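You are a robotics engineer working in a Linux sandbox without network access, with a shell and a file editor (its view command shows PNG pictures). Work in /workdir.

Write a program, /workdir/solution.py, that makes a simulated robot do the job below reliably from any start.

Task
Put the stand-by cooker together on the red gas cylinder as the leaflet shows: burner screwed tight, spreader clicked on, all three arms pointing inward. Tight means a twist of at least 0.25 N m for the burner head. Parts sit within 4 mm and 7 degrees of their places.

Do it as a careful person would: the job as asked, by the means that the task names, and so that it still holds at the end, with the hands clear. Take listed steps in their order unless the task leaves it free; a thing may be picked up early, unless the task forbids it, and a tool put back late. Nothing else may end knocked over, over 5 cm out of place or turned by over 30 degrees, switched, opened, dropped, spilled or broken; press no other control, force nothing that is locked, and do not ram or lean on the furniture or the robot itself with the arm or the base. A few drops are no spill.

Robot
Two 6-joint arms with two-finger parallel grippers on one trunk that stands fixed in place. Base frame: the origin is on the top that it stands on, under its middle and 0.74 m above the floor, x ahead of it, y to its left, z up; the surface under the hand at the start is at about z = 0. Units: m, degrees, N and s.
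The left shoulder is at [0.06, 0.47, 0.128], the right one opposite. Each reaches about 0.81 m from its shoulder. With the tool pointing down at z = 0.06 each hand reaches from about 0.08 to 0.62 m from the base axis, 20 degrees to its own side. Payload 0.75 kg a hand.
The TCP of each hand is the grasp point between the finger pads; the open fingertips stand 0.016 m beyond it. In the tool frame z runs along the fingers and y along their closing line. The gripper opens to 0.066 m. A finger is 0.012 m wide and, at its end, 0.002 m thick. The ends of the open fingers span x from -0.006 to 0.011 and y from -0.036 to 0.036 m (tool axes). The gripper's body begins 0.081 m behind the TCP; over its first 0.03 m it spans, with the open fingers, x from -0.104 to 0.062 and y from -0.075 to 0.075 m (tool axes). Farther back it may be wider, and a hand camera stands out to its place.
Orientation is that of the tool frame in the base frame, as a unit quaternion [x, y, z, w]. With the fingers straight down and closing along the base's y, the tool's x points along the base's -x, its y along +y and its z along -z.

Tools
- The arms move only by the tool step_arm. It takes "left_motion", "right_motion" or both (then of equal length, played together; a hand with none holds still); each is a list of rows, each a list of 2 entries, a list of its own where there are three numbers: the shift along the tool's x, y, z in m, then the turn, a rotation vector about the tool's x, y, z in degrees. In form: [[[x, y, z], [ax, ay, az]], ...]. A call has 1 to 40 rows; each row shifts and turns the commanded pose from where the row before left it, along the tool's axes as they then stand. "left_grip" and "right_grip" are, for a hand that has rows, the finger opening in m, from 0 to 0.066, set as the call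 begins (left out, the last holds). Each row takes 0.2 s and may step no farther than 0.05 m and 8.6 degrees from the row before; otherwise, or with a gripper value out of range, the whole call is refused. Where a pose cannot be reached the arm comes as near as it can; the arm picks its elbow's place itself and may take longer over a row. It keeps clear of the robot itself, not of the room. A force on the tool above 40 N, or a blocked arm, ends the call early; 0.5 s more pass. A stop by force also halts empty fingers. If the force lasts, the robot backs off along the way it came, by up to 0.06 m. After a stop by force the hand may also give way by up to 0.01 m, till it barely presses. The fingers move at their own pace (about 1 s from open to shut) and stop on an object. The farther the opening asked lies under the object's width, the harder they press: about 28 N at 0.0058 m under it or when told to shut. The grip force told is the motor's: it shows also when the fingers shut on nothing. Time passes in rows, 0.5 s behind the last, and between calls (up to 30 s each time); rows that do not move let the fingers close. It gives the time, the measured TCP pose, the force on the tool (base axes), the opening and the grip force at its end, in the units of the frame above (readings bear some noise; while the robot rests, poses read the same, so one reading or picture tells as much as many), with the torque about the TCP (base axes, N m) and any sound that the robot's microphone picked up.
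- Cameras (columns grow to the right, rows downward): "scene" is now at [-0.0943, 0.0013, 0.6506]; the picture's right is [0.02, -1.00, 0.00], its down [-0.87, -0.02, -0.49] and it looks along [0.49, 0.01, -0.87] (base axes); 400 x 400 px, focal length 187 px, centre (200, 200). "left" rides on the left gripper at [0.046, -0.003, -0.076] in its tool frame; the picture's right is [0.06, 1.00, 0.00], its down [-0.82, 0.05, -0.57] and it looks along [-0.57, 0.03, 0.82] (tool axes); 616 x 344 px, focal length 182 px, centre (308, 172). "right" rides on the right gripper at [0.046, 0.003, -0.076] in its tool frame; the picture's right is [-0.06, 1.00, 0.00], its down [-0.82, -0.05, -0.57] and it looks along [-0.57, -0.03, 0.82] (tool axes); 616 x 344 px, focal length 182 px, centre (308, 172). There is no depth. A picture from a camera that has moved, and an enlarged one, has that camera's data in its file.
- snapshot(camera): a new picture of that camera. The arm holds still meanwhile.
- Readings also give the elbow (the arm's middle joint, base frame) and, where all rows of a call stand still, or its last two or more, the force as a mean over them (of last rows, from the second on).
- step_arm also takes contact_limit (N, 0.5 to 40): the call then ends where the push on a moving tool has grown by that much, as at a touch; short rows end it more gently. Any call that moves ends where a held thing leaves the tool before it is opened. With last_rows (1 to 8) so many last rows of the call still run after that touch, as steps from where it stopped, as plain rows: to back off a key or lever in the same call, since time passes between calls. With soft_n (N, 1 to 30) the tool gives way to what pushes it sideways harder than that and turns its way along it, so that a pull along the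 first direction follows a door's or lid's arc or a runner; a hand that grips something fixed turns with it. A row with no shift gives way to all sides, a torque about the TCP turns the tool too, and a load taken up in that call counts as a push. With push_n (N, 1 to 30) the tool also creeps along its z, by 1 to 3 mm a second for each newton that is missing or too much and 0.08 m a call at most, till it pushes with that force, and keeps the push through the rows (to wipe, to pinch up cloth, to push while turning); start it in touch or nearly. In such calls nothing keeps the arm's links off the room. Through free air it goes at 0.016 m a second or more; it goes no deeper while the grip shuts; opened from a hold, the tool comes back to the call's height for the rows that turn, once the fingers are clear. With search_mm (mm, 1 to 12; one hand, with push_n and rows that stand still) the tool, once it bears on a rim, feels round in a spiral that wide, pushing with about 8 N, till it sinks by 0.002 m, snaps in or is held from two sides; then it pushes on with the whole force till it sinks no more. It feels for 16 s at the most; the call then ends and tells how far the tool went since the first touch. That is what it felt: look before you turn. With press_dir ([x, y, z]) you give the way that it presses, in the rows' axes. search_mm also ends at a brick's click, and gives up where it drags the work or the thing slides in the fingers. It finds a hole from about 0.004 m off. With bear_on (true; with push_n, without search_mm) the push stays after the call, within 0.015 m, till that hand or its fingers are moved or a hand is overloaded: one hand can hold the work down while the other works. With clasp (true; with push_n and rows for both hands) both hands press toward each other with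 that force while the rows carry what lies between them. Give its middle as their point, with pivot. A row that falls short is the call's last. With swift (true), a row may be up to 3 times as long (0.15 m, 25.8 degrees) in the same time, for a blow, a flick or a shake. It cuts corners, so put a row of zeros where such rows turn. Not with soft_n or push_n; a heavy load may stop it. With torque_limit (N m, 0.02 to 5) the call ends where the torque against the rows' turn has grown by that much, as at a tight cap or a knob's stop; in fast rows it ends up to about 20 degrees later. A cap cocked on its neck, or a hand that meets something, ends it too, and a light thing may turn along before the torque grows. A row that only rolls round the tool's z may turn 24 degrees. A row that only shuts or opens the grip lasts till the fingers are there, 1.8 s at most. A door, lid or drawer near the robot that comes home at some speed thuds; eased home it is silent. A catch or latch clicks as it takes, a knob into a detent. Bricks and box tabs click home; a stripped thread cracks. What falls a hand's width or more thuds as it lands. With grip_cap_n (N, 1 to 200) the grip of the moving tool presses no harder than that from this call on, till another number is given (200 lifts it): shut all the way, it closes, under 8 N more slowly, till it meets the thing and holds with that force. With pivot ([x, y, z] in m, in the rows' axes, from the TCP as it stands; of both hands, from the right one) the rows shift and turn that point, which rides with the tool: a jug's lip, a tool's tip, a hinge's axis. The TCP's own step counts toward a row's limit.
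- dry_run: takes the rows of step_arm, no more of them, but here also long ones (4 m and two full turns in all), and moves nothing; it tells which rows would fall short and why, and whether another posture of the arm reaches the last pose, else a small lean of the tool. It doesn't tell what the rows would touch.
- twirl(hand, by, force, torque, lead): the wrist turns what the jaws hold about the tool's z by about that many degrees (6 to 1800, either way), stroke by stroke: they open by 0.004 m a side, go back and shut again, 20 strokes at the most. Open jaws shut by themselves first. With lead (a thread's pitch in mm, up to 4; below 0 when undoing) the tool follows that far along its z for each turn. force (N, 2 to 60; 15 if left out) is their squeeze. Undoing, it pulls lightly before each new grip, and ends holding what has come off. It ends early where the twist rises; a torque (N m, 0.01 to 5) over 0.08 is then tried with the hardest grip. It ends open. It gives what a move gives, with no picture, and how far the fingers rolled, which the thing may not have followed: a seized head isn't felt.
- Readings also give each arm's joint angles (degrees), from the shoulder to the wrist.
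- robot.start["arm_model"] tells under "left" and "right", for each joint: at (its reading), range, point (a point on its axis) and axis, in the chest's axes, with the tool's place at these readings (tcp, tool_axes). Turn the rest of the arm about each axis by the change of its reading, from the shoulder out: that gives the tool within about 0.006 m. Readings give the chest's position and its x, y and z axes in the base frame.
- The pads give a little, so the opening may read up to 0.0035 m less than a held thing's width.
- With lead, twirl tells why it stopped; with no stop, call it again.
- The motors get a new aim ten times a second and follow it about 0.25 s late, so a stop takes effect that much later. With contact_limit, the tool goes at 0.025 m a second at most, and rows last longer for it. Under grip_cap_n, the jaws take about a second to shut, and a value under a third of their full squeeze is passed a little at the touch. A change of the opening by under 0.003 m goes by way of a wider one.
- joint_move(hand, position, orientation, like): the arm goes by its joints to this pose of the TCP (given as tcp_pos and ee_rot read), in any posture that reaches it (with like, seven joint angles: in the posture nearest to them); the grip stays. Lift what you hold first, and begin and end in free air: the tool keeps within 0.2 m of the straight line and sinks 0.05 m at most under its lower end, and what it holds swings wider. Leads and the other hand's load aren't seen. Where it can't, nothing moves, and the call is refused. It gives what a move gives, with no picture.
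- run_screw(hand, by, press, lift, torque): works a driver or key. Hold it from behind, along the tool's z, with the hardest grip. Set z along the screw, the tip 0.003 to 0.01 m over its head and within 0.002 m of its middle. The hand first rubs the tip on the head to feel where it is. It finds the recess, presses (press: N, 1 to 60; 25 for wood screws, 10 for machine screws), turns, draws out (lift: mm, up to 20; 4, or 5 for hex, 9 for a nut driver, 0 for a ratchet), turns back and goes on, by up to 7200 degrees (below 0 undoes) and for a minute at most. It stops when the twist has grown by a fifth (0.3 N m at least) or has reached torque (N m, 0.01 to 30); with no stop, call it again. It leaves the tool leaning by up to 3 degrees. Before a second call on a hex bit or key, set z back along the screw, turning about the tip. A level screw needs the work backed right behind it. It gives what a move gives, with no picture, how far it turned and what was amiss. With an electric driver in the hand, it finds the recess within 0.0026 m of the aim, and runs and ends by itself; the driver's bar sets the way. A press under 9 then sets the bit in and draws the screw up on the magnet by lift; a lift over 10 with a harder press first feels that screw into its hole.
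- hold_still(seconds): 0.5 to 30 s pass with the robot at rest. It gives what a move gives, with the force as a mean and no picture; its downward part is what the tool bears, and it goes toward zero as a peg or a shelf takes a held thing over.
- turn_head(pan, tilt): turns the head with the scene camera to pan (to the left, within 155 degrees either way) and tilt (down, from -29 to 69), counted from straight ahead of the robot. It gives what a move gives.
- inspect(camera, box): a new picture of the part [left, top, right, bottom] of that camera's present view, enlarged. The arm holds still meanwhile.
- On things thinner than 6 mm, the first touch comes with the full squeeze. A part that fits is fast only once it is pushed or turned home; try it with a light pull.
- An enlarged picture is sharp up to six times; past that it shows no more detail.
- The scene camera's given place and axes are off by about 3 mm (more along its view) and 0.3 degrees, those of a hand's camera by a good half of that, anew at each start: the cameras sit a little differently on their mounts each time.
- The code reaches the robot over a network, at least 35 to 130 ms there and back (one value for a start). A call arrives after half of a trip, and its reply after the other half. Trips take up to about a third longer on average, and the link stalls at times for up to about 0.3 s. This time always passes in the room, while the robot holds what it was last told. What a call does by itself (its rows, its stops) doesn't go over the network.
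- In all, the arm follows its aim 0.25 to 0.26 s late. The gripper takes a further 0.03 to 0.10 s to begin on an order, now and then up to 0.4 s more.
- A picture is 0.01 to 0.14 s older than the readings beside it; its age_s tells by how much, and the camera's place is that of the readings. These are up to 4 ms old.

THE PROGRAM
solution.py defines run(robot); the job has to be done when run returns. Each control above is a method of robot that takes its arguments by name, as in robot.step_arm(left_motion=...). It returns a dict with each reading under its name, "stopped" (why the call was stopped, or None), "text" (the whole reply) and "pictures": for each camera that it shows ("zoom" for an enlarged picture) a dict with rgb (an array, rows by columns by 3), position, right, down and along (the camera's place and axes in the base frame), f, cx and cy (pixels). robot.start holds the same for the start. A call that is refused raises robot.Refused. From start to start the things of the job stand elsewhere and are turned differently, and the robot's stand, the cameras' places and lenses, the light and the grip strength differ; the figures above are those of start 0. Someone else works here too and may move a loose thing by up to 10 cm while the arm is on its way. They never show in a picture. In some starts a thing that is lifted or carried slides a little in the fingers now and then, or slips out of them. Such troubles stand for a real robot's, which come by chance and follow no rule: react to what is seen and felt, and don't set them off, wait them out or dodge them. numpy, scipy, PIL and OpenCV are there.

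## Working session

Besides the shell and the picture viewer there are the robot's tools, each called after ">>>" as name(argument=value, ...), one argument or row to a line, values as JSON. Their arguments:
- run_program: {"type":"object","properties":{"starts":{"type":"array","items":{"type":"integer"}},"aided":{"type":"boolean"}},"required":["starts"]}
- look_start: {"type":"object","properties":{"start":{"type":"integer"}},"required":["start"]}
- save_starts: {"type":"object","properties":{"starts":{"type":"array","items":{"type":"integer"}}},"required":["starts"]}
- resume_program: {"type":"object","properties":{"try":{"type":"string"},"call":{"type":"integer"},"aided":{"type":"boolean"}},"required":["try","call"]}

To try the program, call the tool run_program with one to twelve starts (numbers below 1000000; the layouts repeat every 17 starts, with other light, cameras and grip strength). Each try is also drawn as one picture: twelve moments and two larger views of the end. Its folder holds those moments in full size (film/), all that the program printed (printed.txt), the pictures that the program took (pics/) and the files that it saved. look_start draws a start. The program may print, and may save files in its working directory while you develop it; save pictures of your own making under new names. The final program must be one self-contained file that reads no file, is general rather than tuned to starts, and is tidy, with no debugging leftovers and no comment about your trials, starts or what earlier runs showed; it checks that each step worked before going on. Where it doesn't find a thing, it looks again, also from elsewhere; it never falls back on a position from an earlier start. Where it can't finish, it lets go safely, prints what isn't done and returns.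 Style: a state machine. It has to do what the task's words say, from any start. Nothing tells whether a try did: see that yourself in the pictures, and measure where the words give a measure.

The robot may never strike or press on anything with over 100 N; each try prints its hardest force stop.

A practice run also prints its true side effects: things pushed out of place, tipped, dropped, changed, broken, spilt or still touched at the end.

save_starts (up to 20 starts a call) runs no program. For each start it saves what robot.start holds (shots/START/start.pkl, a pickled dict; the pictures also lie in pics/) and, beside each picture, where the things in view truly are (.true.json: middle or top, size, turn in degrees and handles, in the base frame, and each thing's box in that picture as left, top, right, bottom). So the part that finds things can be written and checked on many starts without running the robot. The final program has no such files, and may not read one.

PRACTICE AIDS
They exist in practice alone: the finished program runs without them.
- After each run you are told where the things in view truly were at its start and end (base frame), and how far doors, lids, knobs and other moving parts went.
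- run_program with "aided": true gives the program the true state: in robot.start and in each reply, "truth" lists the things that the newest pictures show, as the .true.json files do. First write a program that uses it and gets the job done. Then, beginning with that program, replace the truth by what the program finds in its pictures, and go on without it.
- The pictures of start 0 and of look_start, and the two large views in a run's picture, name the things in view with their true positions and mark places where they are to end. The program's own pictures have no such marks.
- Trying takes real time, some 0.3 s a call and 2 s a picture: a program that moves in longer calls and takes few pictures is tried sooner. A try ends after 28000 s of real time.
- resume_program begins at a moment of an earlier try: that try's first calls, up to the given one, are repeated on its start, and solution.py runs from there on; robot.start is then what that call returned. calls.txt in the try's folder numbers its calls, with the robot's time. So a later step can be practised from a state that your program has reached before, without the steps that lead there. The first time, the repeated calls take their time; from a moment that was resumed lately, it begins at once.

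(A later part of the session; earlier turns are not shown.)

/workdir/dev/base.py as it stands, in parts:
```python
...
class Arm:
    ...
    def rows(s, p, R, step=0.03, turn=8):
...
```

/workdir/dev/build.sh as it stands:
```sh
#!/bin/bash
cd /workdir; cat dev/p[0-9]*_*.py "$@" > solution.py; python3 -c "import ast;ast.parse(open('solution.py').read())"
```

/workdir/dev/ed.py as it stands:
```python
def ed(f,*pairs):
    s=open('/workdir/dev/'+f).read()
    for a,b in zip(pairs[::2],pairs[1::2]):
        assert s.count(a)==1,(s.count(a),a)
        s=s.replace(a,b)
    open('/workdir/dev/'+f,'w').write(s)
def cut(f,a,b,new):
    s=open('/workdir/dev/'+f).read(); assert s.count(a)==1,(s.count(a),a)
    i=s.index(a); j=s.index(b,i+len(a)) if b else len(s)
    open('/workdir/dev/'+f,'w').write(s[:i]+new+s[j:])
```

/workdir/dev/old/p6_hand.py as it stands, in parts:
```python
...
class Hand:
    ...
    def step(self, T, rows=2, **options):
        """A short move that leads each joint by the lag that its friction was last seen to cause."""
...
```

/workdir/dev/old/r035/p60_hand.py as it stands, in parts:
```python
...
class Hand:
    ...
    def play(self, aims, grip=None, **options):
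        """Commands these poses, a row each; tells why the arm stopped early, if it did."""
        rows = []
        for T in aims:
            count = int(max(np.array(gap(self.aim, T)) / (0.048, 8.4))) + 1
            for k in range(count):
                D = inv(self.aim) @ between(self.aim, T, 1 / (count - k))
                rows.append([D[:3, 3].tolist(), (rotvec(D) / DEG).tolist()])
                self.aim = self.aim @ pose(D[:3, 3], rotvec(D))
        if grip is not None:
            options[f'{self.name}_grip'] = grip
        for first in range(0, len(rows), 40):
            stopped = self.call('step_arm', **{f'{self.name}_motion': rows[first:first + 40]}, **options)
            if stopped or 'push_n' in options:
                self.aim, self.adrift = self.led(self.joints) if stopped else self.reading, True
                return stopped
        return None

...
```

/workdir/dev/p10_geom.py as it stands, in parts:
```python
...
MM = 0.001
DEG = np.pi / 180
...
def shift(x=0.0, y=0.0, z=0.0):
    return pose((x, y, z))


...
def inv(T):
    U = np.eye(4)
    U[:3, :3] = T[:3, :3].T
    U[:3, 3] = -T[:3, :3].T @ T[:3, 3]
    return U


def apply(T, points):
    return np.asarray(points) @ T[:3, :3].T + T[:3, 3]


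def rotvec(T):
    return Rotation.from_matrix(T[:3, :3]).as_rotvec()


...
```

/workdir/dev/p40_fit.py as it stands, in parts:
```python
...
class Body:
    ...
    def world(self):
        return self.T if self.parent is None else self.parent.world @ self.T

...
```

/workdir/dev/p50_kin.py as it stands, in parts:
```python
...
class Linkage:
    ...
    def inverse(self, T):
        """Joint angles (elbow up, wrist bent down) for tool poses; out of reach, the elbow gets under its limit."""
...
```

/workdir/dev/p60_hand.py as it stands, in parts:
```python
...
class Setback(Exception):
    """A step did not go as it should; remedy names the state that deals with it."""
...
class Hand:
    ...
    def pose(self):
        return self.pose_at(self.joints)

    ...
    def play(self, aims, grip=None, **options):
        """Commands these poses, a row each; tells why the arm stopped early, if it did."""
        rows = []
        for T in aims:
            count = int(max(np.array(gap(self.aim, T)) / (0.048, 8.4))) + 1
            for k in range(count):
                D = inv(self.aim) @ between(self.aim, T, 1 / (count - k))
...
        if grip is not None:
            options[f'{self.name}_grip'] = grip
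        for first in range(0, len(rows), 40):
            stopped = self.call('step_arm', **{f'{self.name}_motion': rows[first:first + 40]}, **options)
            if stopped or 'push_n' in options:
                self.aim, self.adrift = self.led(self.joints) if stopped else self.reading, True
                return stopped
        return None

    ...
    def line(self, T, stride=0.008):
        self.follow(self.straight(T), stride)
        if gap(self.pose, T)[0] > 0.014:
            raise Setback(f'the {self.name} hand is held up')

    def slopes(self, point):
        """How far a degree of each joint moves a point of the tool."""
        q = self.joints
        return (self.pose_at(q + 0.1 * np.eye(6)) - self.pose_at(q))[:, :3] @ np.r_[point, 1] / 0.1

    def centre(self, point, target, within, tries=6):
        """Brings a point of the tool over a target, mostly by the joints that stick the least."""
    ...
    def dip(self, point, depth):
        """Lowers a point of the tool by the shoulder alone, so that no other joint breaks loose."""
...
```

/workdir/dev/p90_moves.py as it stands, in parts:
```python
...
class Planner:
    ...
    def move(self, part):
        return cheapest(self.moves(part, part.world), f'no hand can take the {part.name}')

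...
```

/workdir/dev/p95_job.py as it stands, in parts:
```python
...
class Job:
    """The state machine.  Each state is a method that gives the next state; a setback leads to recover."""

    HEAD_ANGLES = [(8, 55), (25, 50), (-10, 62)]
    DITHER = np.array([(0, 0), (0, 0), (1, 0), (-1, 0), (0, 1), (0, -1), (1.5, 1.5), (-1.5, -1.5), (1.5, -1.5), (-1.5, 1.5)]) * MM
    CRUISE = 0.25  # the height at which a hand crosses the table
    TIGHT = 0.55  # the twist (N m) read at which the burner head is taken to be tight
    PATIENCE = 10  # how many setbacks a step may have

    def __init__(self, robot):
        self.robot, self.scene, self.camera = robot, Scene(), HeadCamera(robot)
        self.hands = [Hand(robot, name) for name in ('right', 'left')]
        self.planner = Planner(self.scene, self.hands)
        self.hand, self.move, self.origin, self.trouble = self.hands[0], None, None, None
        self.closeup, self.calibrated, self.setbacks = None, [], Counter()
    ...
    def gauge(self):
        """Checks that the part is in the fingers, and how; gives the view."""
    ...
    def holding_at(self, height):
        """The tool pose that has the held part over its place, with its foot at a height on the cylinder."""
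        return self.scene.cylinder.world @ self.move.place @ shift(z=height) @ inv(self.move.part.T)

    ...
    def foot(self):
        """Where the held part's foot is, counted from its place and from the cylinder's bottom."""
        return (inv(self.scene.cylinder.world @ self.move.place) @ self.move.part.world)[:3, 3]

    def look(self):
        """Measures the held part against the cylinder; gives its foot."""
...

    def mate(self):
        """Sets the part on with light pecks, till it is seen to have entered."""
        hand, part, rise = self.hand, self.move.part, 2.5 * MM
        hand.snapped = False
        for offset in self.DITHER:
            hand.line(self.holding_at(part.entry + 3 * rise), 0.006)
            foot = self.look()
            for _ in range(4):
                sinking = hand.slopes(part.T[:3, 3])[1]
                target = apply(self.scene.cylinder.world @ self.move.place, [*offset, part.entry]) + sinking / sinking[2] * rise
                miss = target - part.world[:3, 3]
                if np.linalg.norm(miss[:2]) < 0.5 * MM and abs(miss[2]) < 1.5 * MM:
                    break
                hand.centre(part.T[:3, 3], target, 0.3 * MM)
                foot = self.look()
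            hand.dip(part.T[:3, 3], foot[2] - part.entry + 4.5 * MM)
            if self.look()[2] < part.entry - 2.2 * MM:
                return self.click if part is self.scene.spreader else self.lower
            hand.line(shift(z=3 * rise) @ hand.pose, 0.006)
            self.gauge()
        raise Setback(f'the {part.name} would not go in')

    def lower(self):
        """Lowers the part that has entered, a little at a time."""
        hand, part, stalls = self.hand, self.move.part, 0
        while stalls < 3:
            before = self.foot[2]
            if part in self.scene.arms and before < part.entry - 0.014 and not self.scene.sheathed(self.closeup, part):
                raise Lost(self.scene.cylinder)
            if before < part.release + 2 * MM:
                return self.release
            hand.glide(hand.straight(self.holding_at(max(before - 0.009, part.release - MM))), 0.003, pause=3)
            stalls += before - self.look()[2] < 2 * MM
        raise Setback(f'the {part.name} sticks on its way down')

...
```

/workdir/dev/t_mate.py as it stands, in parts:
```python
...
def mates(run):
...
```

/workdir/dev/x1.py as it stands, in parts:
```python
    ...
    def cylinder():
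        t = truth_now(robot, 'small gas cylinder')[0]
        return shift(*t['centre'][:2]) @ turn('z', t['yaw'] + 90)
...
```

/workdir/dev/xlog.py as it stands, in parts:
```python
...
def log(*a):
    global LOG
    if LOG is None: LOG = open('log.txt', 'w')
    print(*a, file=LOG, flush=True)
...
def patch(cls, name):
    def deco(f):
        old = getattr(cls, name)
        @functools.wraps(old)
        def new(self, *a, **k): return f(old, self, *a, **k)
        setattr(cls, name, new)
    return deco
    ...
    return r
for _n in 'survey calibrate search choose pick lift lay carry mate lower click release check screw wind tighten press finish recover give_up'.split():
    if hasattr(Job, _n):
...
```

>>> run_program(
  starts=[257,265],
  aided=true,
)

```text
start 257: the program ran to its end; ended at 268 s after 136 calls; force stops 0; side effects: none; picture: runs/036_start257/film.png
truly, at the start (base frame, m): small gas cylinder middle [0.306, 0.08, 0.089], turned -99.0 degrees; wind shield middle [0.072, 0.161, 0.017], turned -173.0 degrees; pot support arm middle [0.298, -0.114, 0.073], turned -105.0 degrees; pot support arm middle [0.351, -0.128, 0.073], turned -105.0 degrees; pot support arm middle [0.404, -0.142, 0.073], turned -105.0 degrees; burner head middle [0.456, 0.311, 0.024], turned -7.0 degrees; flame spreader middle [0.248, 0.279, 0.006], turned 154.0 degrees; arm holder middle [0.35, -0.132, 0.026], turned -105.0 degrees; burner board middle [0.397, 0.249, 0.011], turned -90.0 degrees; fresh quail egg middle [0.25, -0.255, 0.023], turned 139.0 degrees; fresh quail egg middle [0.2, -0.255, 0.023], turned 127.0 degrees; fresh quail egg middle [0.25, -0.305, 0.023], turned -177.0 degrees; upper egg tier middle [0.395, -0.295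, 0.01], turned -90.0 degrees; fresh quail egg middle [0.2, -0.305, 0.023], turned 49.0 degrees; pulp egg holder middle [0.225, -0.305, 0.007], turned -90.0 degrees; stand-by cooker leaflet middle [0.609, 0.096, 0.133], turned -91.0 degrees
truly, at the end (base frame, m): small gas cylinder middle [0.306, 0.08, 0.089], turned -99.0 degrees; wind shield middle [0.072, 0.161, 0.017], turned -173.0 degrees; pot support arm middle [0.298, -0.114, 0.073], turned -105.0 degrees; pot support arm middle [0.351, -0.128, 0.073], turned -105.0 degrees; pot support arm middle [0.404, -0.142, 0.073], turned -105.0 degrees; burner head middle [0.456, 0.311, 0.024], turned -7.0 degrees; flame spreader middle [0.248, 0.279, 0.006], turned 154.0 degrees; arm holder middle [0.35, -0.132, 0.026], turned -105.0 degrees; burner board middle [0.397, 0.249, 0.011], turned -90.0 degrees; stand-by cooker leaflet middle [0.609, 0.096, 0.133], turned -91.0 degrees; fresh quail egg middle [0.25, -0.255, 0.023], turned 139.0 degrees; upper egg tier middle [0.395, -0.295, 0.01], turned -90.0 degrees; fresh quail egg middle [0.2, -0.255, 0.023], turned 127.0 degrees; fresh quail egg middle [0.25, -0.305, 0.023], turned -177.0 degrees; fresh quail egg middle [0.2, -0.305, 0.023], turned 49.0 degrees; pulp egg holder middle [0.225, -0.305, 0.007], turned -90.0 degrees
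base lag [-0.01 -1.83 -0.57 -0.24 -0.59  0.1 ] drift [0. 0. 0.] [0. 0. 0.] F [-0.2, 1.4, -3.2] [0.04, 0.08, 0.03]
base lag [-0.05 -1.67 -0.84 -0.02 -0.41 -0.34] drift [ 0.71 -0.15 -0.  ] [0.21 0.04 0.37] F [0.4, 1.7, -4.1] [0.06, 0.02, -0.02]
base lag [-0.01 -1.62 -0.97 -0.03 -0.42  0.14] drift [ 1.4  -0.27  0.13] [ 0.18  0.12 -0.05] F [1.4, 0.8, -3.0] [-0.06, 0.18, 0.03]
zero rows lag [-0.19 -1.58 -0.93  0.11 -0.38 -0.32] drift [0.78 0.8  0.04] [0.25 0.1  0.19] F [0.2, -0.1, -3.3] [0.02, 0.06, 0.04]
tiny rows lag [-0.48 -2.75  1.61  0.29 -1.49 -0.98] drift [-6.55  0.93 -1.01] [ 0.2  -0.03  0.11] F [2.0, 1.4, -3.0] [-0.04, 0.13, 0.05]
small calls lag [-0.59 -2.83  1.58  0.39 -1.49 -0.91] drift [-6.25  1.4   0.04] [ 0.18  0.12 -0.05] F [0.6, -0.1, -3.2] [0.02, 0.08, 0.03]
large rows lag [-0.52 -2.75  1.84  0.67 -1.42 -0.91] drift [-7.47 -0.07 -2.06] [ 0.61 -0.12 -0.19] F [4.2, 3.2, -0.5] [-0.2, 0.11, 0.05]
park lag [-0.43 -2.69  1.24  0.32 -1.2  -0.75] drift [-5.42  0.25  0.1 ] [0.27 0.01 0.02] F [2.6, 1.4, -2.2] [-0.1, 0.19, 0.07]
grips lag [-0.4  -2.7   1.2   0.21 -1.29 -0.79] drift [-5.08  0.47  0.26] [0.14 0.06 0.13] F [0.7, 0.1, -3.4] [-0.03, 0.17, 0.06]
swings lag [-0.39 -2.7   1.55  0.47 -1.63 -0.92] drift [-5.39  0.03 -1.38] [0.32 0.19 0.08] F [0.2, 0.2, -3.5] [-0.07, 0.14, 0.02]
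resync lag [-0.2  -1.52 -1.05  0.16 -0.22 -0.37] drift [0.81 0.69 0.14] [0.34 0.04 0.23] F [1.5, 1.2, -1.7] [-0.11, 0.19, 0.07]
again lag [-0.02 -1.49 -1.23 -0.14 -0.14  0.12] drift [1.41 0.07 0.28] [ 0.18 -0.05  0.04] F [0.9, 0.4, -2.9] [-0.1, 0.2, 0.07]
t: 268.1
left_tcp_pos: [0.3103, 0.169, 0.2737]
left_ee_rot: [0.001, 1.0, 0.006, -0.004]
left_ft_force: [-0.3, -0.4, 0.0]
left_mean force: [0.09, 0.04, 0.04]
left_moment: [0.03, 0.0, -0.03]
left_width: 0.0658
left_gripper_force: 0.0
left_joint angles: [50.2, 7.8, 0.0, 71.3, 0.0, 101.7, 50.1]
left_elbow: [0.1236, 0.3922, 0.4173]
right_tcp_pos: [0.4055, -0.0955, 0.2819]
right_ee_rot: [-0.534, 0.794, 0.193, 0.215]
right_ft_force: [0.9, 0.4, -2.9]
right_mean force: [0.91, 0.63, -3.41]
right_moment: [-0.1, 0.2, 0.07]
right_width: 0.0661
right_gripper_force: 0.1
right_joint angles: [40.0, 11.5, 0.0, 71.2, 20.0, 70.2, -30.1]
right_elbow: [0.1526, -0.3919, 0.4118]
right joints allow a turn about the tool's z of: [200.0, -140.0]
chest position: [0.0001, 0.0, 0.1281]
chest axes: [[1.0, 0.0, 0.0], [0.0, 1.0, 0.0], [0.0, 0.0, 1.0]]
head pan, tilt: [13.8, 57.9]

start 265: the program ran to its end; ended at 280 s after 136 calls; force stops 0; side effects: none; picture: runs/036_start265/film.png
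truly, at the start (base frame, m): small gas cylinder middle [0.315, 0.174, 0.089], turned -98.0 degrees; wind shield middle [0.223, 0.402, 0.017], turned -100.0 degrees; pot support arm middle [0.287, -0.024, 0.073], turned -81.0 degrees; pot support arm middle [0.341, -0.015, 0.073], turned -81.0 degrees; pot support arm middle [0.395, -0.007, 0.073], turned -81.0 degrees; burner head middle [0.475, 0.12, 0.032], turned -13.0 degrees; flame spreader middle [0.473, 0.206, 0.006], turned 104.0 degrees; arm holder middle [0.342, -0.02, 0.026], turned -81.0 degrees; burner board middle [0.43, 0.352, 0.011], turned -90.0 degrees; fresh quail egg middle [0.3, -0.155, 0.023], turned 139.0 degrees; fresh quail egg middle [0.25, -0.155, 0.023], turned 127.0 degrees; fresh quail egg middle [0.3, -0.205, 0.023], turned -177.0 degrees; fresh quail egg middle [0.25, -0.205, 0.023], turned 49.0 degrees; napkin middle [0.421, 0.556, 0.017], its own corners [[0.494, 0.646, 0.005], [0.332, 0.653, 0.005], [0.328, 0.458, 0.005], [0.52, 0.459, 0.031]], 43% lying open; pulp egg holder middle [0.275, -0.205, 0.007], turned -90.0 degrees; fresh quail egg middle [0.3, -0.255, 0.023], turned -147.0 degrees
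truly, at the end (base frame, m): small gas cylinder middle [0.315, 0.174, 0.089], turned -98.0 degrees; wind shield middle [0.223, 0.402, 0.017], turned -100.0 degrees; pot support arm middle [0.287, -0.024, 0.073], turned -81.0 degrees; pot support arm middle [0.341, -0.015, 0.073], turned -81.0 degrees; pot support arm middle [0.395, -0.007, 0.073], turned -81.0 degrees; burner head middle [0.475, 0.12, 0.032], turned -13.0 degrees; flame spreader middle [0.473, 0.206, 0.006], turned 104.0 degrees; burner board middle [0.43, 0.352, 0.011], turned -90.0 degrees; arm holder middle [0.342, -0.02, 0.026], turned -81.0 degrees; fresh quail egg middle [0.3, -0.155, 0.023], turned 139.0 degrees; fresh quail egg middle [0.3, -0.205, 0.023], turned -177.0 degrees; upper egg tier middle [0.445, -0.195, 0.01], turned -90.0 degrees; fresh quail egg middle [0.25, -0.155, 0.023], turned 127.0 degrees; napkin middle [0.421, 0.556, 0.017], its own corners [[0.494, 0.646, 0.005], [0.332, 0.653, 0.005], [0.328, 0.458, 0.005], [0.52, 0.459, 0.031]], 43% lying open; fresh quail egg middle [0.25, -0.205, 0.023], turned 49.0 degrees; fresh quail egg middle [0.3, -0.255, 0.023], turned -147.0 degrees
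base lag [-0.26 -1.73 -0.82  0.35 -0.06 -0.1 ] drift [0. 0. 0.] [0. 0. 0.] F [1.2, 0.9, -4.3] [0.17, -0.03, -0.02]
base lag [-0.25 -1.91 -0.4   0.27 -0.58 -0.38] drift [-0.22  0.44 -0.42] [-0.23  0.21  0.24] F [0.8, 0.9, -2.7] [0.0, 0.1, 0.03]
base lag [-0.09 -1.76 -0.37  0.06 -0.75  0.01] drift [-0.29  0.29 -2.3 ] [-0.33  0.08  0.  ] F [3.0, 2.4, -1.7] [-0.04, 0.13, 0.04]
zero rows lag [-0.44 -1.73 -0.71  0.27 -0.04 -0.54] drift [-1.2   1.59 -0.16] [-0.11 -0.14  0.29] F [3.2, 3.1, -1.4] [-0.12, 0.12, 0.06]
tiny rows lag [-0.37 -2.74  1.51  0.34 -1.56 -0.87] drift [-5.28  0.2  -1.91] [-0.32  0.15  0.27] F [1.2, 1.4, -2.3] [-0.04, 0.12, 0.02]
small calls lag [-0.69 -2.46  1.2   0.57 -1.35 -1.  ] drift [-5.51  2.61 -2.16] [-0.21  0.12  0.07] F [1.9, 2.1, -2.1] [0.0, 0.11, 0.07]
large rows lag [-0.68 -2.69  1.73  0.53 -1.49 -1.23] drift [-7.25  2.09 -2.62] [-0.2  -0.03  0.22] F [2.0, 1.9, -0.7] [-0.05, 0.13, 0.01]
park lag [-0.79 -2.74  1.54  0.74 -1.27 -1.11] drift [-6.71  2.02 -1.06] [-0.06  0.09  0.02] F [1.1, 1.5, -2.5] [0.02, 0.02, 0.02]
grips lag [-0.7  -2.76  1.45  0.43 -1.42 -0.9 ] drift [-5.97  2.46 -0.67] [-0.39  0.17  0.02] F [1.3, 1.4, -1.9] [-0.07, 0.16, 0.06]
swings lag [-0.65 -2.26  0.92  0.59 -1.15 -1.08] drift [-5.03  2.37 -2.62] [-0.11  0.03  0.2 ] F [3.5, 3.1, -0.5] [-0.05, 0.17, 0.05]
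resync lag [-0.03 -1.61 -1.16 -0.3  -0.01  0.33] drift [ 0.85  0.23 -0.06] [-0.45 -0.18  0.06] F [2.9, 2.7, -1.4] [-0.08, 0.13, 0.04]
again lag [-0.2  -1.84 -0.56  0.11 -0.54 -0.19] drift [ 0.15  0.64 -0.4 ] [-0.34  0.18  0.18] F [1.9, 1.9, -2.2] [-0.04, 0.13, 0.03]
t: 279.8
left_tcp_pos: [0.4055, 0.3763, 0.274]
left_ee_rot: [0.002, 1.0, 0.002, -0.005]
left_ft_force: [0.3, 0.3, -0.3]
left_mean force: [0.37, -0.21, 0.03]
left_moment: [0.02, 0.02, -0.01]
left_width: 0.066
left_gripper_force: 0.0
left_joint angles: [15.2, 0.9, 0.0, 80.2, -0.1, 99.6, 15.0]
left_elbow: [0.125, 0.4525, 0.4263]
right_tcp_pos: [0.4055, -0.0941, 0.2823]
right_ee_rot: [-0.535, 0.795, 0.192, 0.214]
right_ft_force: [1.9, 1.9, -2.2]
right_mean force: [1.34, 1.22, -2.74]
right_moment: [-0.04, 0.13, 0.03]
right_width: 0.0662
right_gripper_force: 0.0
right_joint angles: [40.3, 11.7, 0.0, 70.7, 19.8, 70.4, -29.8]
right_elbow: [0.1512, -0.3959, 0.4089]
right joints allow a turn about the tool's z of: [200.0, -140.0]
chest position: [-0.0001, -0.0001, 0.128]
chest axes: [[1.0, 0.0, 0.0], [0.0, 1.0, 0.0], [0.0, 0.0, 1.0]]
head pan, tilt: [28.2, 55.0]
```

```bash
cd /workdir/dev; python3 - <<'E'
from ed import *
ed('p60_hand.py',"""                rows.append([D[:3, 3].tolist(), (rotvec(D) / DEG).tolist()])
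                self.aim = self.aim @ pose(D[:3, 3], rotvec(D))
""","""                step, swing = D[:3, 3].round(4), (rotvec(D) / DEG).round(2)  # the robot takes no finer steps
                rows.append([step.tolist(), swing.tolist()])
                self.aim = self.aim @ pose(step, swing * DEG)
""")
E
cat > t_peck.py <<'E'
from t_mate import *
E={'sh':178,'he':178,'sp':223.5}
for run in sorted(sum((glob.glob(f'/workdir/runs/{p}_*') for p in sys.argv[1:]),[])):
    run=run.split('/')[-1]
    for m in mates(run):
        ev=m['ev']; e=E.get(m['kind'][1:],158); ends=[i for i,x in enumerate(ev) if x[0]!='look']+[len(ev)]
        ends=[i for k,i in enumerate(ends) if not k or ev[ends[k-1]][0]!='lower']
        if len(ends)<2 or len(ends)>7: continue
        f=lambda v:f'({v[0]},{v[1]},{v[2]-e:.1f})'
        print(run[-3:],m['kind'],' | '.join(f(ev[i-2][2])+'>'+f(ev[i-1][2]) for i in ends if i>1 and ev[i-2][2] and ev[i-1][2]))
E
python3 t_peck.py 035 032
```

```text
222 lsp (0.5,0.1,2.6)>(-0.8,-0.4,-1.4) | (0.3,0.7,1.2)>(0.2,-0.1,-4.4)
224 lsh (0.0,0.2,2.9)>(1.2,-1.0,-0.8) | (-0.2,0.4,2.5)>(-0.6,0.4,-7.3)
229 lsh (0.1,0.4,3.9)>(1.5,-1.0,-1.6) | (-0.2,0.0,1.8)>(0.5,-0.1,-3.4)
229 lhe (-0.0,-0.0,2.2)>(0.5,0.0,-1.6) | (-0.4,-0.1,2.9)>(2.7,0.6,-1.3) | (0.7,-0.2,2.2)>(1.5,0.0,-2.8)
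229 rE (0.3,0.2,2.6)>(-0.9,-0.3,-1.3) | (-0.1,0.4,3.2)>(-2.3,-1.3,1.3) | (1.4,0.0,2.5)>(0.6,0.9,-4.6)
230 lsp (0.4,0.1,2.0)>(1.0,0.2,-1.4) | (0.1,0.3,2.8)>(-2.2,-0.6,-0.1) | (1.8,0.3,3.8)>(-0.2,-0.6,-1.6) | (-0.2,0.1,3.4)>(-1.5,-0.6,-0.7) | (0.6,1.4,3.3)>(-0.0,0.3,-4.0)
230 rE (-0.4,0.2,3.2)>(-1.0,0.0,-0.2) | (0.0,0.2,2.9)>(-0.3,-0.2,-4.8)
230 rE (0.2,0.5,3.7)>(-0.3,0.0,0.4) | (-0.2,-0.1,1.4)>(-0.3,-0.2,-5.9)
232 rE (0.1,-0.1,1.8)>(-0.6,-2.0,1.2) | (0.1,0.2,3.7)>(0.4,0.9,-5.1)
232 lE (-0.0,0.1,1.9)>(0.9,-0.1,-1.3) | (-0.0,-0.2,1.6)>(0.6,-1.6,1.3) | (0.9,0.2,1.4)>(0.4,0.1,-3.9)
234 rF (0.0,-0.5,2.4)>(0.1,-0.1,-1.0) | (-0.3,0.1,3.9)>(1.0,0.7,1.1) | (0.8,0.8,3.4)>(2.5,-0.6,1.1) | (-1.6,0.4,1.3)>(-0.6,0.4,-4.8)
235 rE (-0.1,0.3,3.5)>(-1.9,-0.2,1.6) | (0.4,0.2,1.8)>(-0.3,-1.5,1.4) | (1.2,0.4,1.8)>(0.6,-1.1,2.0) | (-0.7,0.2,3.2)>(-3.5,-1.3,1.9) | (-0.2,1.3,3.4)>(-0.1,1.5,-6.9)
235 rE (-0.1,1.1,10.6)>(-1.1,-0.1,-0.7) | (-0.4,-1.0,7.7)>(-0.1,-0.9,-2.5)
237 lsh (0.0,-0.2,2.5)>(0.6,-0.7,-2.2) | (-0.6,0.1,3.7)>(2.2,-0.6,1.4) | (0.9,-0.2,2.4)>(2.8,-0.7,1.4) | (-1.6,0.1,3.7)>(0.1,-0.6,-0.1) | (-0.2,0.8,3.3)>(1.2,-0.1,1.1) | (-0.2,-1.1,3.8)>(-0.7,-1.3,-4.2)
238 lsh (-0.1,0.1,3.3)>(0.8,-0.8,0.5) | (0.1,0.0,2.4)>(0.6,-0.6,0.2) | (1.1,-0.2,1.6)>(1.1,-0.3,0.7) | (-1.5,-0.2,3.7)>(0.5,-0.3,-3.4)
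240 lhe (-0.4,0.7,1.9)>(0.6,0.4,-1.7) | (-0.0,0.6,3.1)>(1.5,0.1,-4.1)
240 lsp (-0.6,0.1,1.4)>(-1.0,0.2,-1.3) | (-0.9,-0.2,2.9)>(0.7,0.1,-5.1)
240 rE (-0.3,-0.0,3.0)>(-0.5,-1.0,1.9) | (0.1,0.0,3.4)>(0.4,0.9,-6.8)
248 lF (-0.6,-0.5,2.7)>(0.4,-0.4,-1.8) | (-0.1,0.1,2.5)>(0.2,-0.1,-2.4)
248 lE (0.4,0.0,3.0)>(-0.4,-2.5,1.2) | (0.0,0.1,3.5)>(-0.4,-0.8,-4.1)
253 rF (-1.0,-0.4,2.4)>(0.5,0.5,-1.6) | (-0.0,-0.1,2.4)>(-0.8,0.5,-4.8)
256 rE (-0.2,0.1,3.5)>(-0.4,1.0,0.4) | (-0.0,-0.9,2.3)>(-0.9,0.2,-0.6) | (1.2,-0.0,2.7)>(0.8,1.2,-0.4) | (-0.9,-0.4,1.6)>(-0.4,-0.1,-2.6)
256 rF (0.1,0.2,3.6)>(2.5,-2.1,0.9) | (0.2,0.3,3.1)>(1.6,-0.3,-4.7)
257 rE (0.3,0.7,0.8)>(-0.0,0.1,0.3) | (1.2,0.6,0.3)>(0.4,-0.1,0.0) | (2.0,0.3,0.1)>(2.0,0.3,0.1) | (-2.3,0.9,0.8)>(-1.4,0.5,0.5) | (-0.1,1.0,0.6)>(-0.2,0.8,0.6) | (0.6,-0.5,1.6)>(2.4,-2.1,-5.0)
259 rE (-0.1,0.2,2.9)>(-2.2,-0.2,0.1) | (0.3,-0.1,2.5)>(-0.7,0.3,-1.4) | (1.6,-0.2,1.2)>(0.3,-0.4,-5.3)
262 lhe (-0.2,-0.2,2.2)>(0.7,-0.4,-1.7) | (-0.1,-0.1,2.3)>(0.8,0.6,-4.2)
262 lsp (0.4,-0.8,1.9)>(0.1,1.0,-1.7) | (0.1,-0.4,1.6)>(0.7,-0.4,-5.9)
264 lE (-0.5,0.1,3.5)>(-0.6,-0.1,-1.0) | (-0.6,0.0,2.4)>(2.0,-0.4,0.0) | (0.6,0.3,2.4)>(1.9,-0.6,0.0) | (-0.9,-0.1,2.7)>(-0.2,-0.4,-3.1)
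265 lsh (0.1,0.2,3.3)>(-0.1,0.1,0.0) | (0.1,0.6,1.1)>(-2.1,-1.3,-5.0)
265 lhe (0.2,-0.5,2.2)>(-0.3,0.4,-0.9) | (0.4,0.0,3.9)>(-0.1,0.2,-5.1)
265 rF (3.9,-0.7,11.0)>(4.1,-0.7,10.9) | (4.1,-1.0,10.1)>(5.2,-1.0,8.8) | (-0.2,-2.5,-0.7)>(-1.3,-2.4,-8.2)
265 rF (-0.3,-0.4,2.7)>(-0.2,-0.4,1.6) | (0.2,-0.4,2.6)>(0.7,0.3,2.3)
266 lhe (-0.5,0.1,2.9)>(0.2,-1.0,-1.4) | (-0.1,0.1,2.2)>(0.2,-0.4,-3.3)
266 rF (-0.0,-0.2,2.6)>(-0.1,-0.1,1.9) | (-0.4,-0.3,3.5)>(0.8,0.1,-5.0)
266 rF (0.9,-0.9,3.8)>(1.0,0.0,-2.0) | (-0.5,0.5,1.2)>(-0.0,0.6,-8.6)
267 lsp (0.4,0.6,1.2)>(0.3,0.9,-1.5) | (0.4,0.7,1.5)>(0.8,0.6,-1.9) | (1.8,0.2,2.6)>(-0.0,-0.6,-1.8) | (-0.9,0.0,2.8)>(-2.2,-0.7,-0.2) | (0.4,1.8,3.7)>(0.0,-0.0,-4.4)
268 lhe (-0.1,-0.1,1.3)>(-0.3,-0.7,-0.6) | (0.0,-0.3,3.7)>(0.6,-0.2,-6.0)
268 lsp (0.3,0.0,3.7)>(-0.6,-0.2,-1.6) | (0.4,0.5,1.7)>(-0.5,-0.1,-1.8) | (1.2,0.6,2.5)>(-0.0,0.1,-3.1)
270 lsp (-0.4,0.1,3.3)>(0.3,0.3,-1.3) | (-0.8,-0.3,2.0)>(0.5,0.3,-1.9) | (0.5,0.1,2.4)>(2.3,0.8,0.1) | (-1.0,0.6,2.9)>(-0.0,0.4,-4.0)
270 rE (-0.2,0.3,3.4)>(-1.3,-2.3,3.3) | (0.0,-0.3,1.8)>(-0.6,-1.9,1.3) | (0.7,0.8,4.1)>(-0.5,0.3,-0.2) | (-0.9,0.6,2.7)>(-2.3,-0.6,0.5) | (0.3,1.2,3.4)>(-0.2,0.6,-4.2)
271 lsp (0.4,0.4,3.3)>(-0.6,-0.2,-1.6) | (0.2,0.0,1.2)>(-0.1,-0.2,-4.6)
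271 rE (0.0,0.1,4.0)>(-1.3,-0.6,-0.6) | (0.4,-0.2,3.5)>(-0.7,-0.7,-1.8) | (1.2,0.3,3.0)>(-1.3,1.3,1.3) | (-0.7,-0.9,0.1)>(-0.6,-1.1,-2.7)
```

```bash
cd /workdir/dev; python3 - <<'E'
from ed import *
cut('p95_job.py','''    def mate(self):''','''    def lower(self):''','''    def align(self, spot):
        """Brings the held part's foot a little over a spot, onto the line along which it will sink."""
        hand, part = self.move[:2]
        for _ in range(4):
            sinking, height = hand.slopes(part.T[:3, 3])[1], np.clip(self.foot[2] - part.entry, 3 * MM, 6 * MM)
            target = apply(self.scene.cylinder.world @ self.move.place, [*spot, part.entry]) + sinking / sinking[2] * height
            miss = target - part.world[:3, 3]
            if np.linalg.norm(miss[:2]) < 0.5 * MM and abs(miss[2]) < 1.5 * MM:
                return
            hand.centre(part.T[:3, 3], target, 0.3 * MM)
            self.look()

    def peck(self):
        """Dips the held part, anew if it seems to be on its way in; gives how deep its foot has entered."""
        hand, part = self.move[:2]
        for _ in range(2):
            hand.dip(part.T[:3, 3], self.foot[2] - part.entry + 4.5 * MM)
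            depth = part.entry - self.look()[2]
            if not 0.5 * MM < depth < self.ENTERED:
                break
        return depth

    def mate(self):
        """Sets the part on with light pecks, till it is seen to have entered."""
        hand, part = self.move[:2]
        hand.snapped, error = False, np.zeros(2)
        for offset in self.DITHER:
            hand.line(self.holding_at(part.entry + 0.0075), 0.006)
            self.look()
            self.align(offset + error)
            depth = self.peck()
            if depth >= self.ENTERED:
                return self.click if part is self.scene.spreader else self.lower
            # A foot that seems to have stopped above the rim lies farther from the camera than it seems.
            sight = self.foot - (inv(self.scene.cylinder.world @ self.move.place) @ self.closeup.camera)[:3, 3]
            error = 0.8 * sight[:2] / min(sight[2], -0.7 * np.linalg.norm(sight)) * np.clip(-depth - 0.3 * MM, 0, 2 * MM)
            hand.line(shift(z=0.0075) @ hand.pose, 0.006)
            self.gauge()
        raise Setback(f'the {part.name} would not go in')

''')
ed('p95_job.py','''            before = self.foot[2]
            if part in''','''            before = self.foot[2]
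            if np.linalg.norm(self.foot[:2]) > 3.5 * MM:
                raise Setback(f'the {part.name} has gone down beside its place')
            if part in''',
'''    TIGHT = 0.55''','''    ENTERED = 2.2 * MM  # how far under the rim a foot has to be seen to count as in
    TIGHT = 0.55''')
ed('xlog.py','''for _n in 'survey''','''@patch(Hand, 'dip')
def _(old, h, point, depth):
    q0, p0, s = h.joints, apply(h.pose, point), h.slopes(point)[1]; old(h, point, depth); d = apply(h.pose, point) - p0
    f = lambda v: ' '.join(f'{x:.2f}' for x in v)
    log(f"        DIP {h.name[0]} asked {depth / MM:.1f} got {-d[2] / MM:.1f} aside {(d - s / s[2] * d[2])[:2] / MM} dq {f(h.joints - q0)} lag {f(h.linkage.inverse(h.aim) - h.joints)}")
@patch(Job, 'align')
def _(old, job, spot):
    log('  ALIGN', np.array(spot) / MM); old(job, spot)
for _n in 'survey''')
E
./build.sh dev/xlog.py; grep -n "!!" -A3 ../runs/035_start256/log.txt | cut -c1-220 | head; sed -n '/== calibrate/,/!!/p' ../runs/035_start256/log.txt | grep -E 'orient|calibrated' | head -12| cut -c1-220
```

```text
43:!! calibrate Setback('the right hand could not be calibrated')
44-== recover #23 t=51 real=252
45-      #24 r step1 {'right_grip': 0.066} t=65 p=[277.1  72.7 238. ] F=[-0.5 -4.4  0.2] tw=-0.02 r=41.5 w=65.8  
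46-      #25 r step11  t=68 p=[246.6  41.8 280.3] F=[2.  9.9 2.3] tw=-0.03 r=42.3 w=65.8  
--
180:!! lift Setback('the left hand was stopped: stopped in row 9 (left hand): the held thing left the tool; the commanded pose is now the measured one')
181-== recover #100 t=230 real=628
182-      #101 l step1 {'left_grip': 0.02} t=232 p=[100.6 149.9 105. ] F=[-0.7 -1.2  1.7] tw=-0.01 r=67.5 w=19.9  
183-      #102 l step11  t=234 p=[ 86.  164.3 157.4] F=[ 0.6 -0.8 -4.3] tw=-0.06 r=65.6 w=19.9  
   orient 0.32 [-9.4 -3.5 -1.3 -5.9 -6.9  2.8] v001
   orient 0.33 [-13.2  12.3 -19.2  -3.5  -3.6   1.9] v002
   orient 0.29 [ -3.2   2.5 -10.2  -7.4  -4.9  -4.2] v003
   orient 0.27 [17.3 -1.   9.   2.1  3.1 -3.5] v004
  calibrated right inf [0. 0. 0. 0. 0. 0. 0. 0. 0. 0. 0. 0.] mount [-0.8  1.5 -0.6 -0.1 -0.   0. ]
!! calibrate Setback('the right hand could not be calibrated')
   orient 0.77 [ 1.7 -2.4 -7.5 -0.5 -0.6  2.8] v005
   orient 0.73 [ 0.5  0.3 -0.4 -0.5 -0.4  0.1] v006
   orient 0.63 [-0.1  0.3 -0.4 -0.1  0.  -0.1] v007
   orient 0.64 [ 0.6  0.3  0.4  0.1  0.  -0.4] v008
  calibrated right 0.8 [-0.2 -0.  -0.   1.   0.4  2.5  0.3  0.1 -1.5  5.2 -4.7  0.3] mount [-0.8  1.5 -0.7 -0.1 -0.   0. ]
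   orient 0.61 [  1.8   2.9 -10.6  -0.4  -2.7   2.5] v009
```

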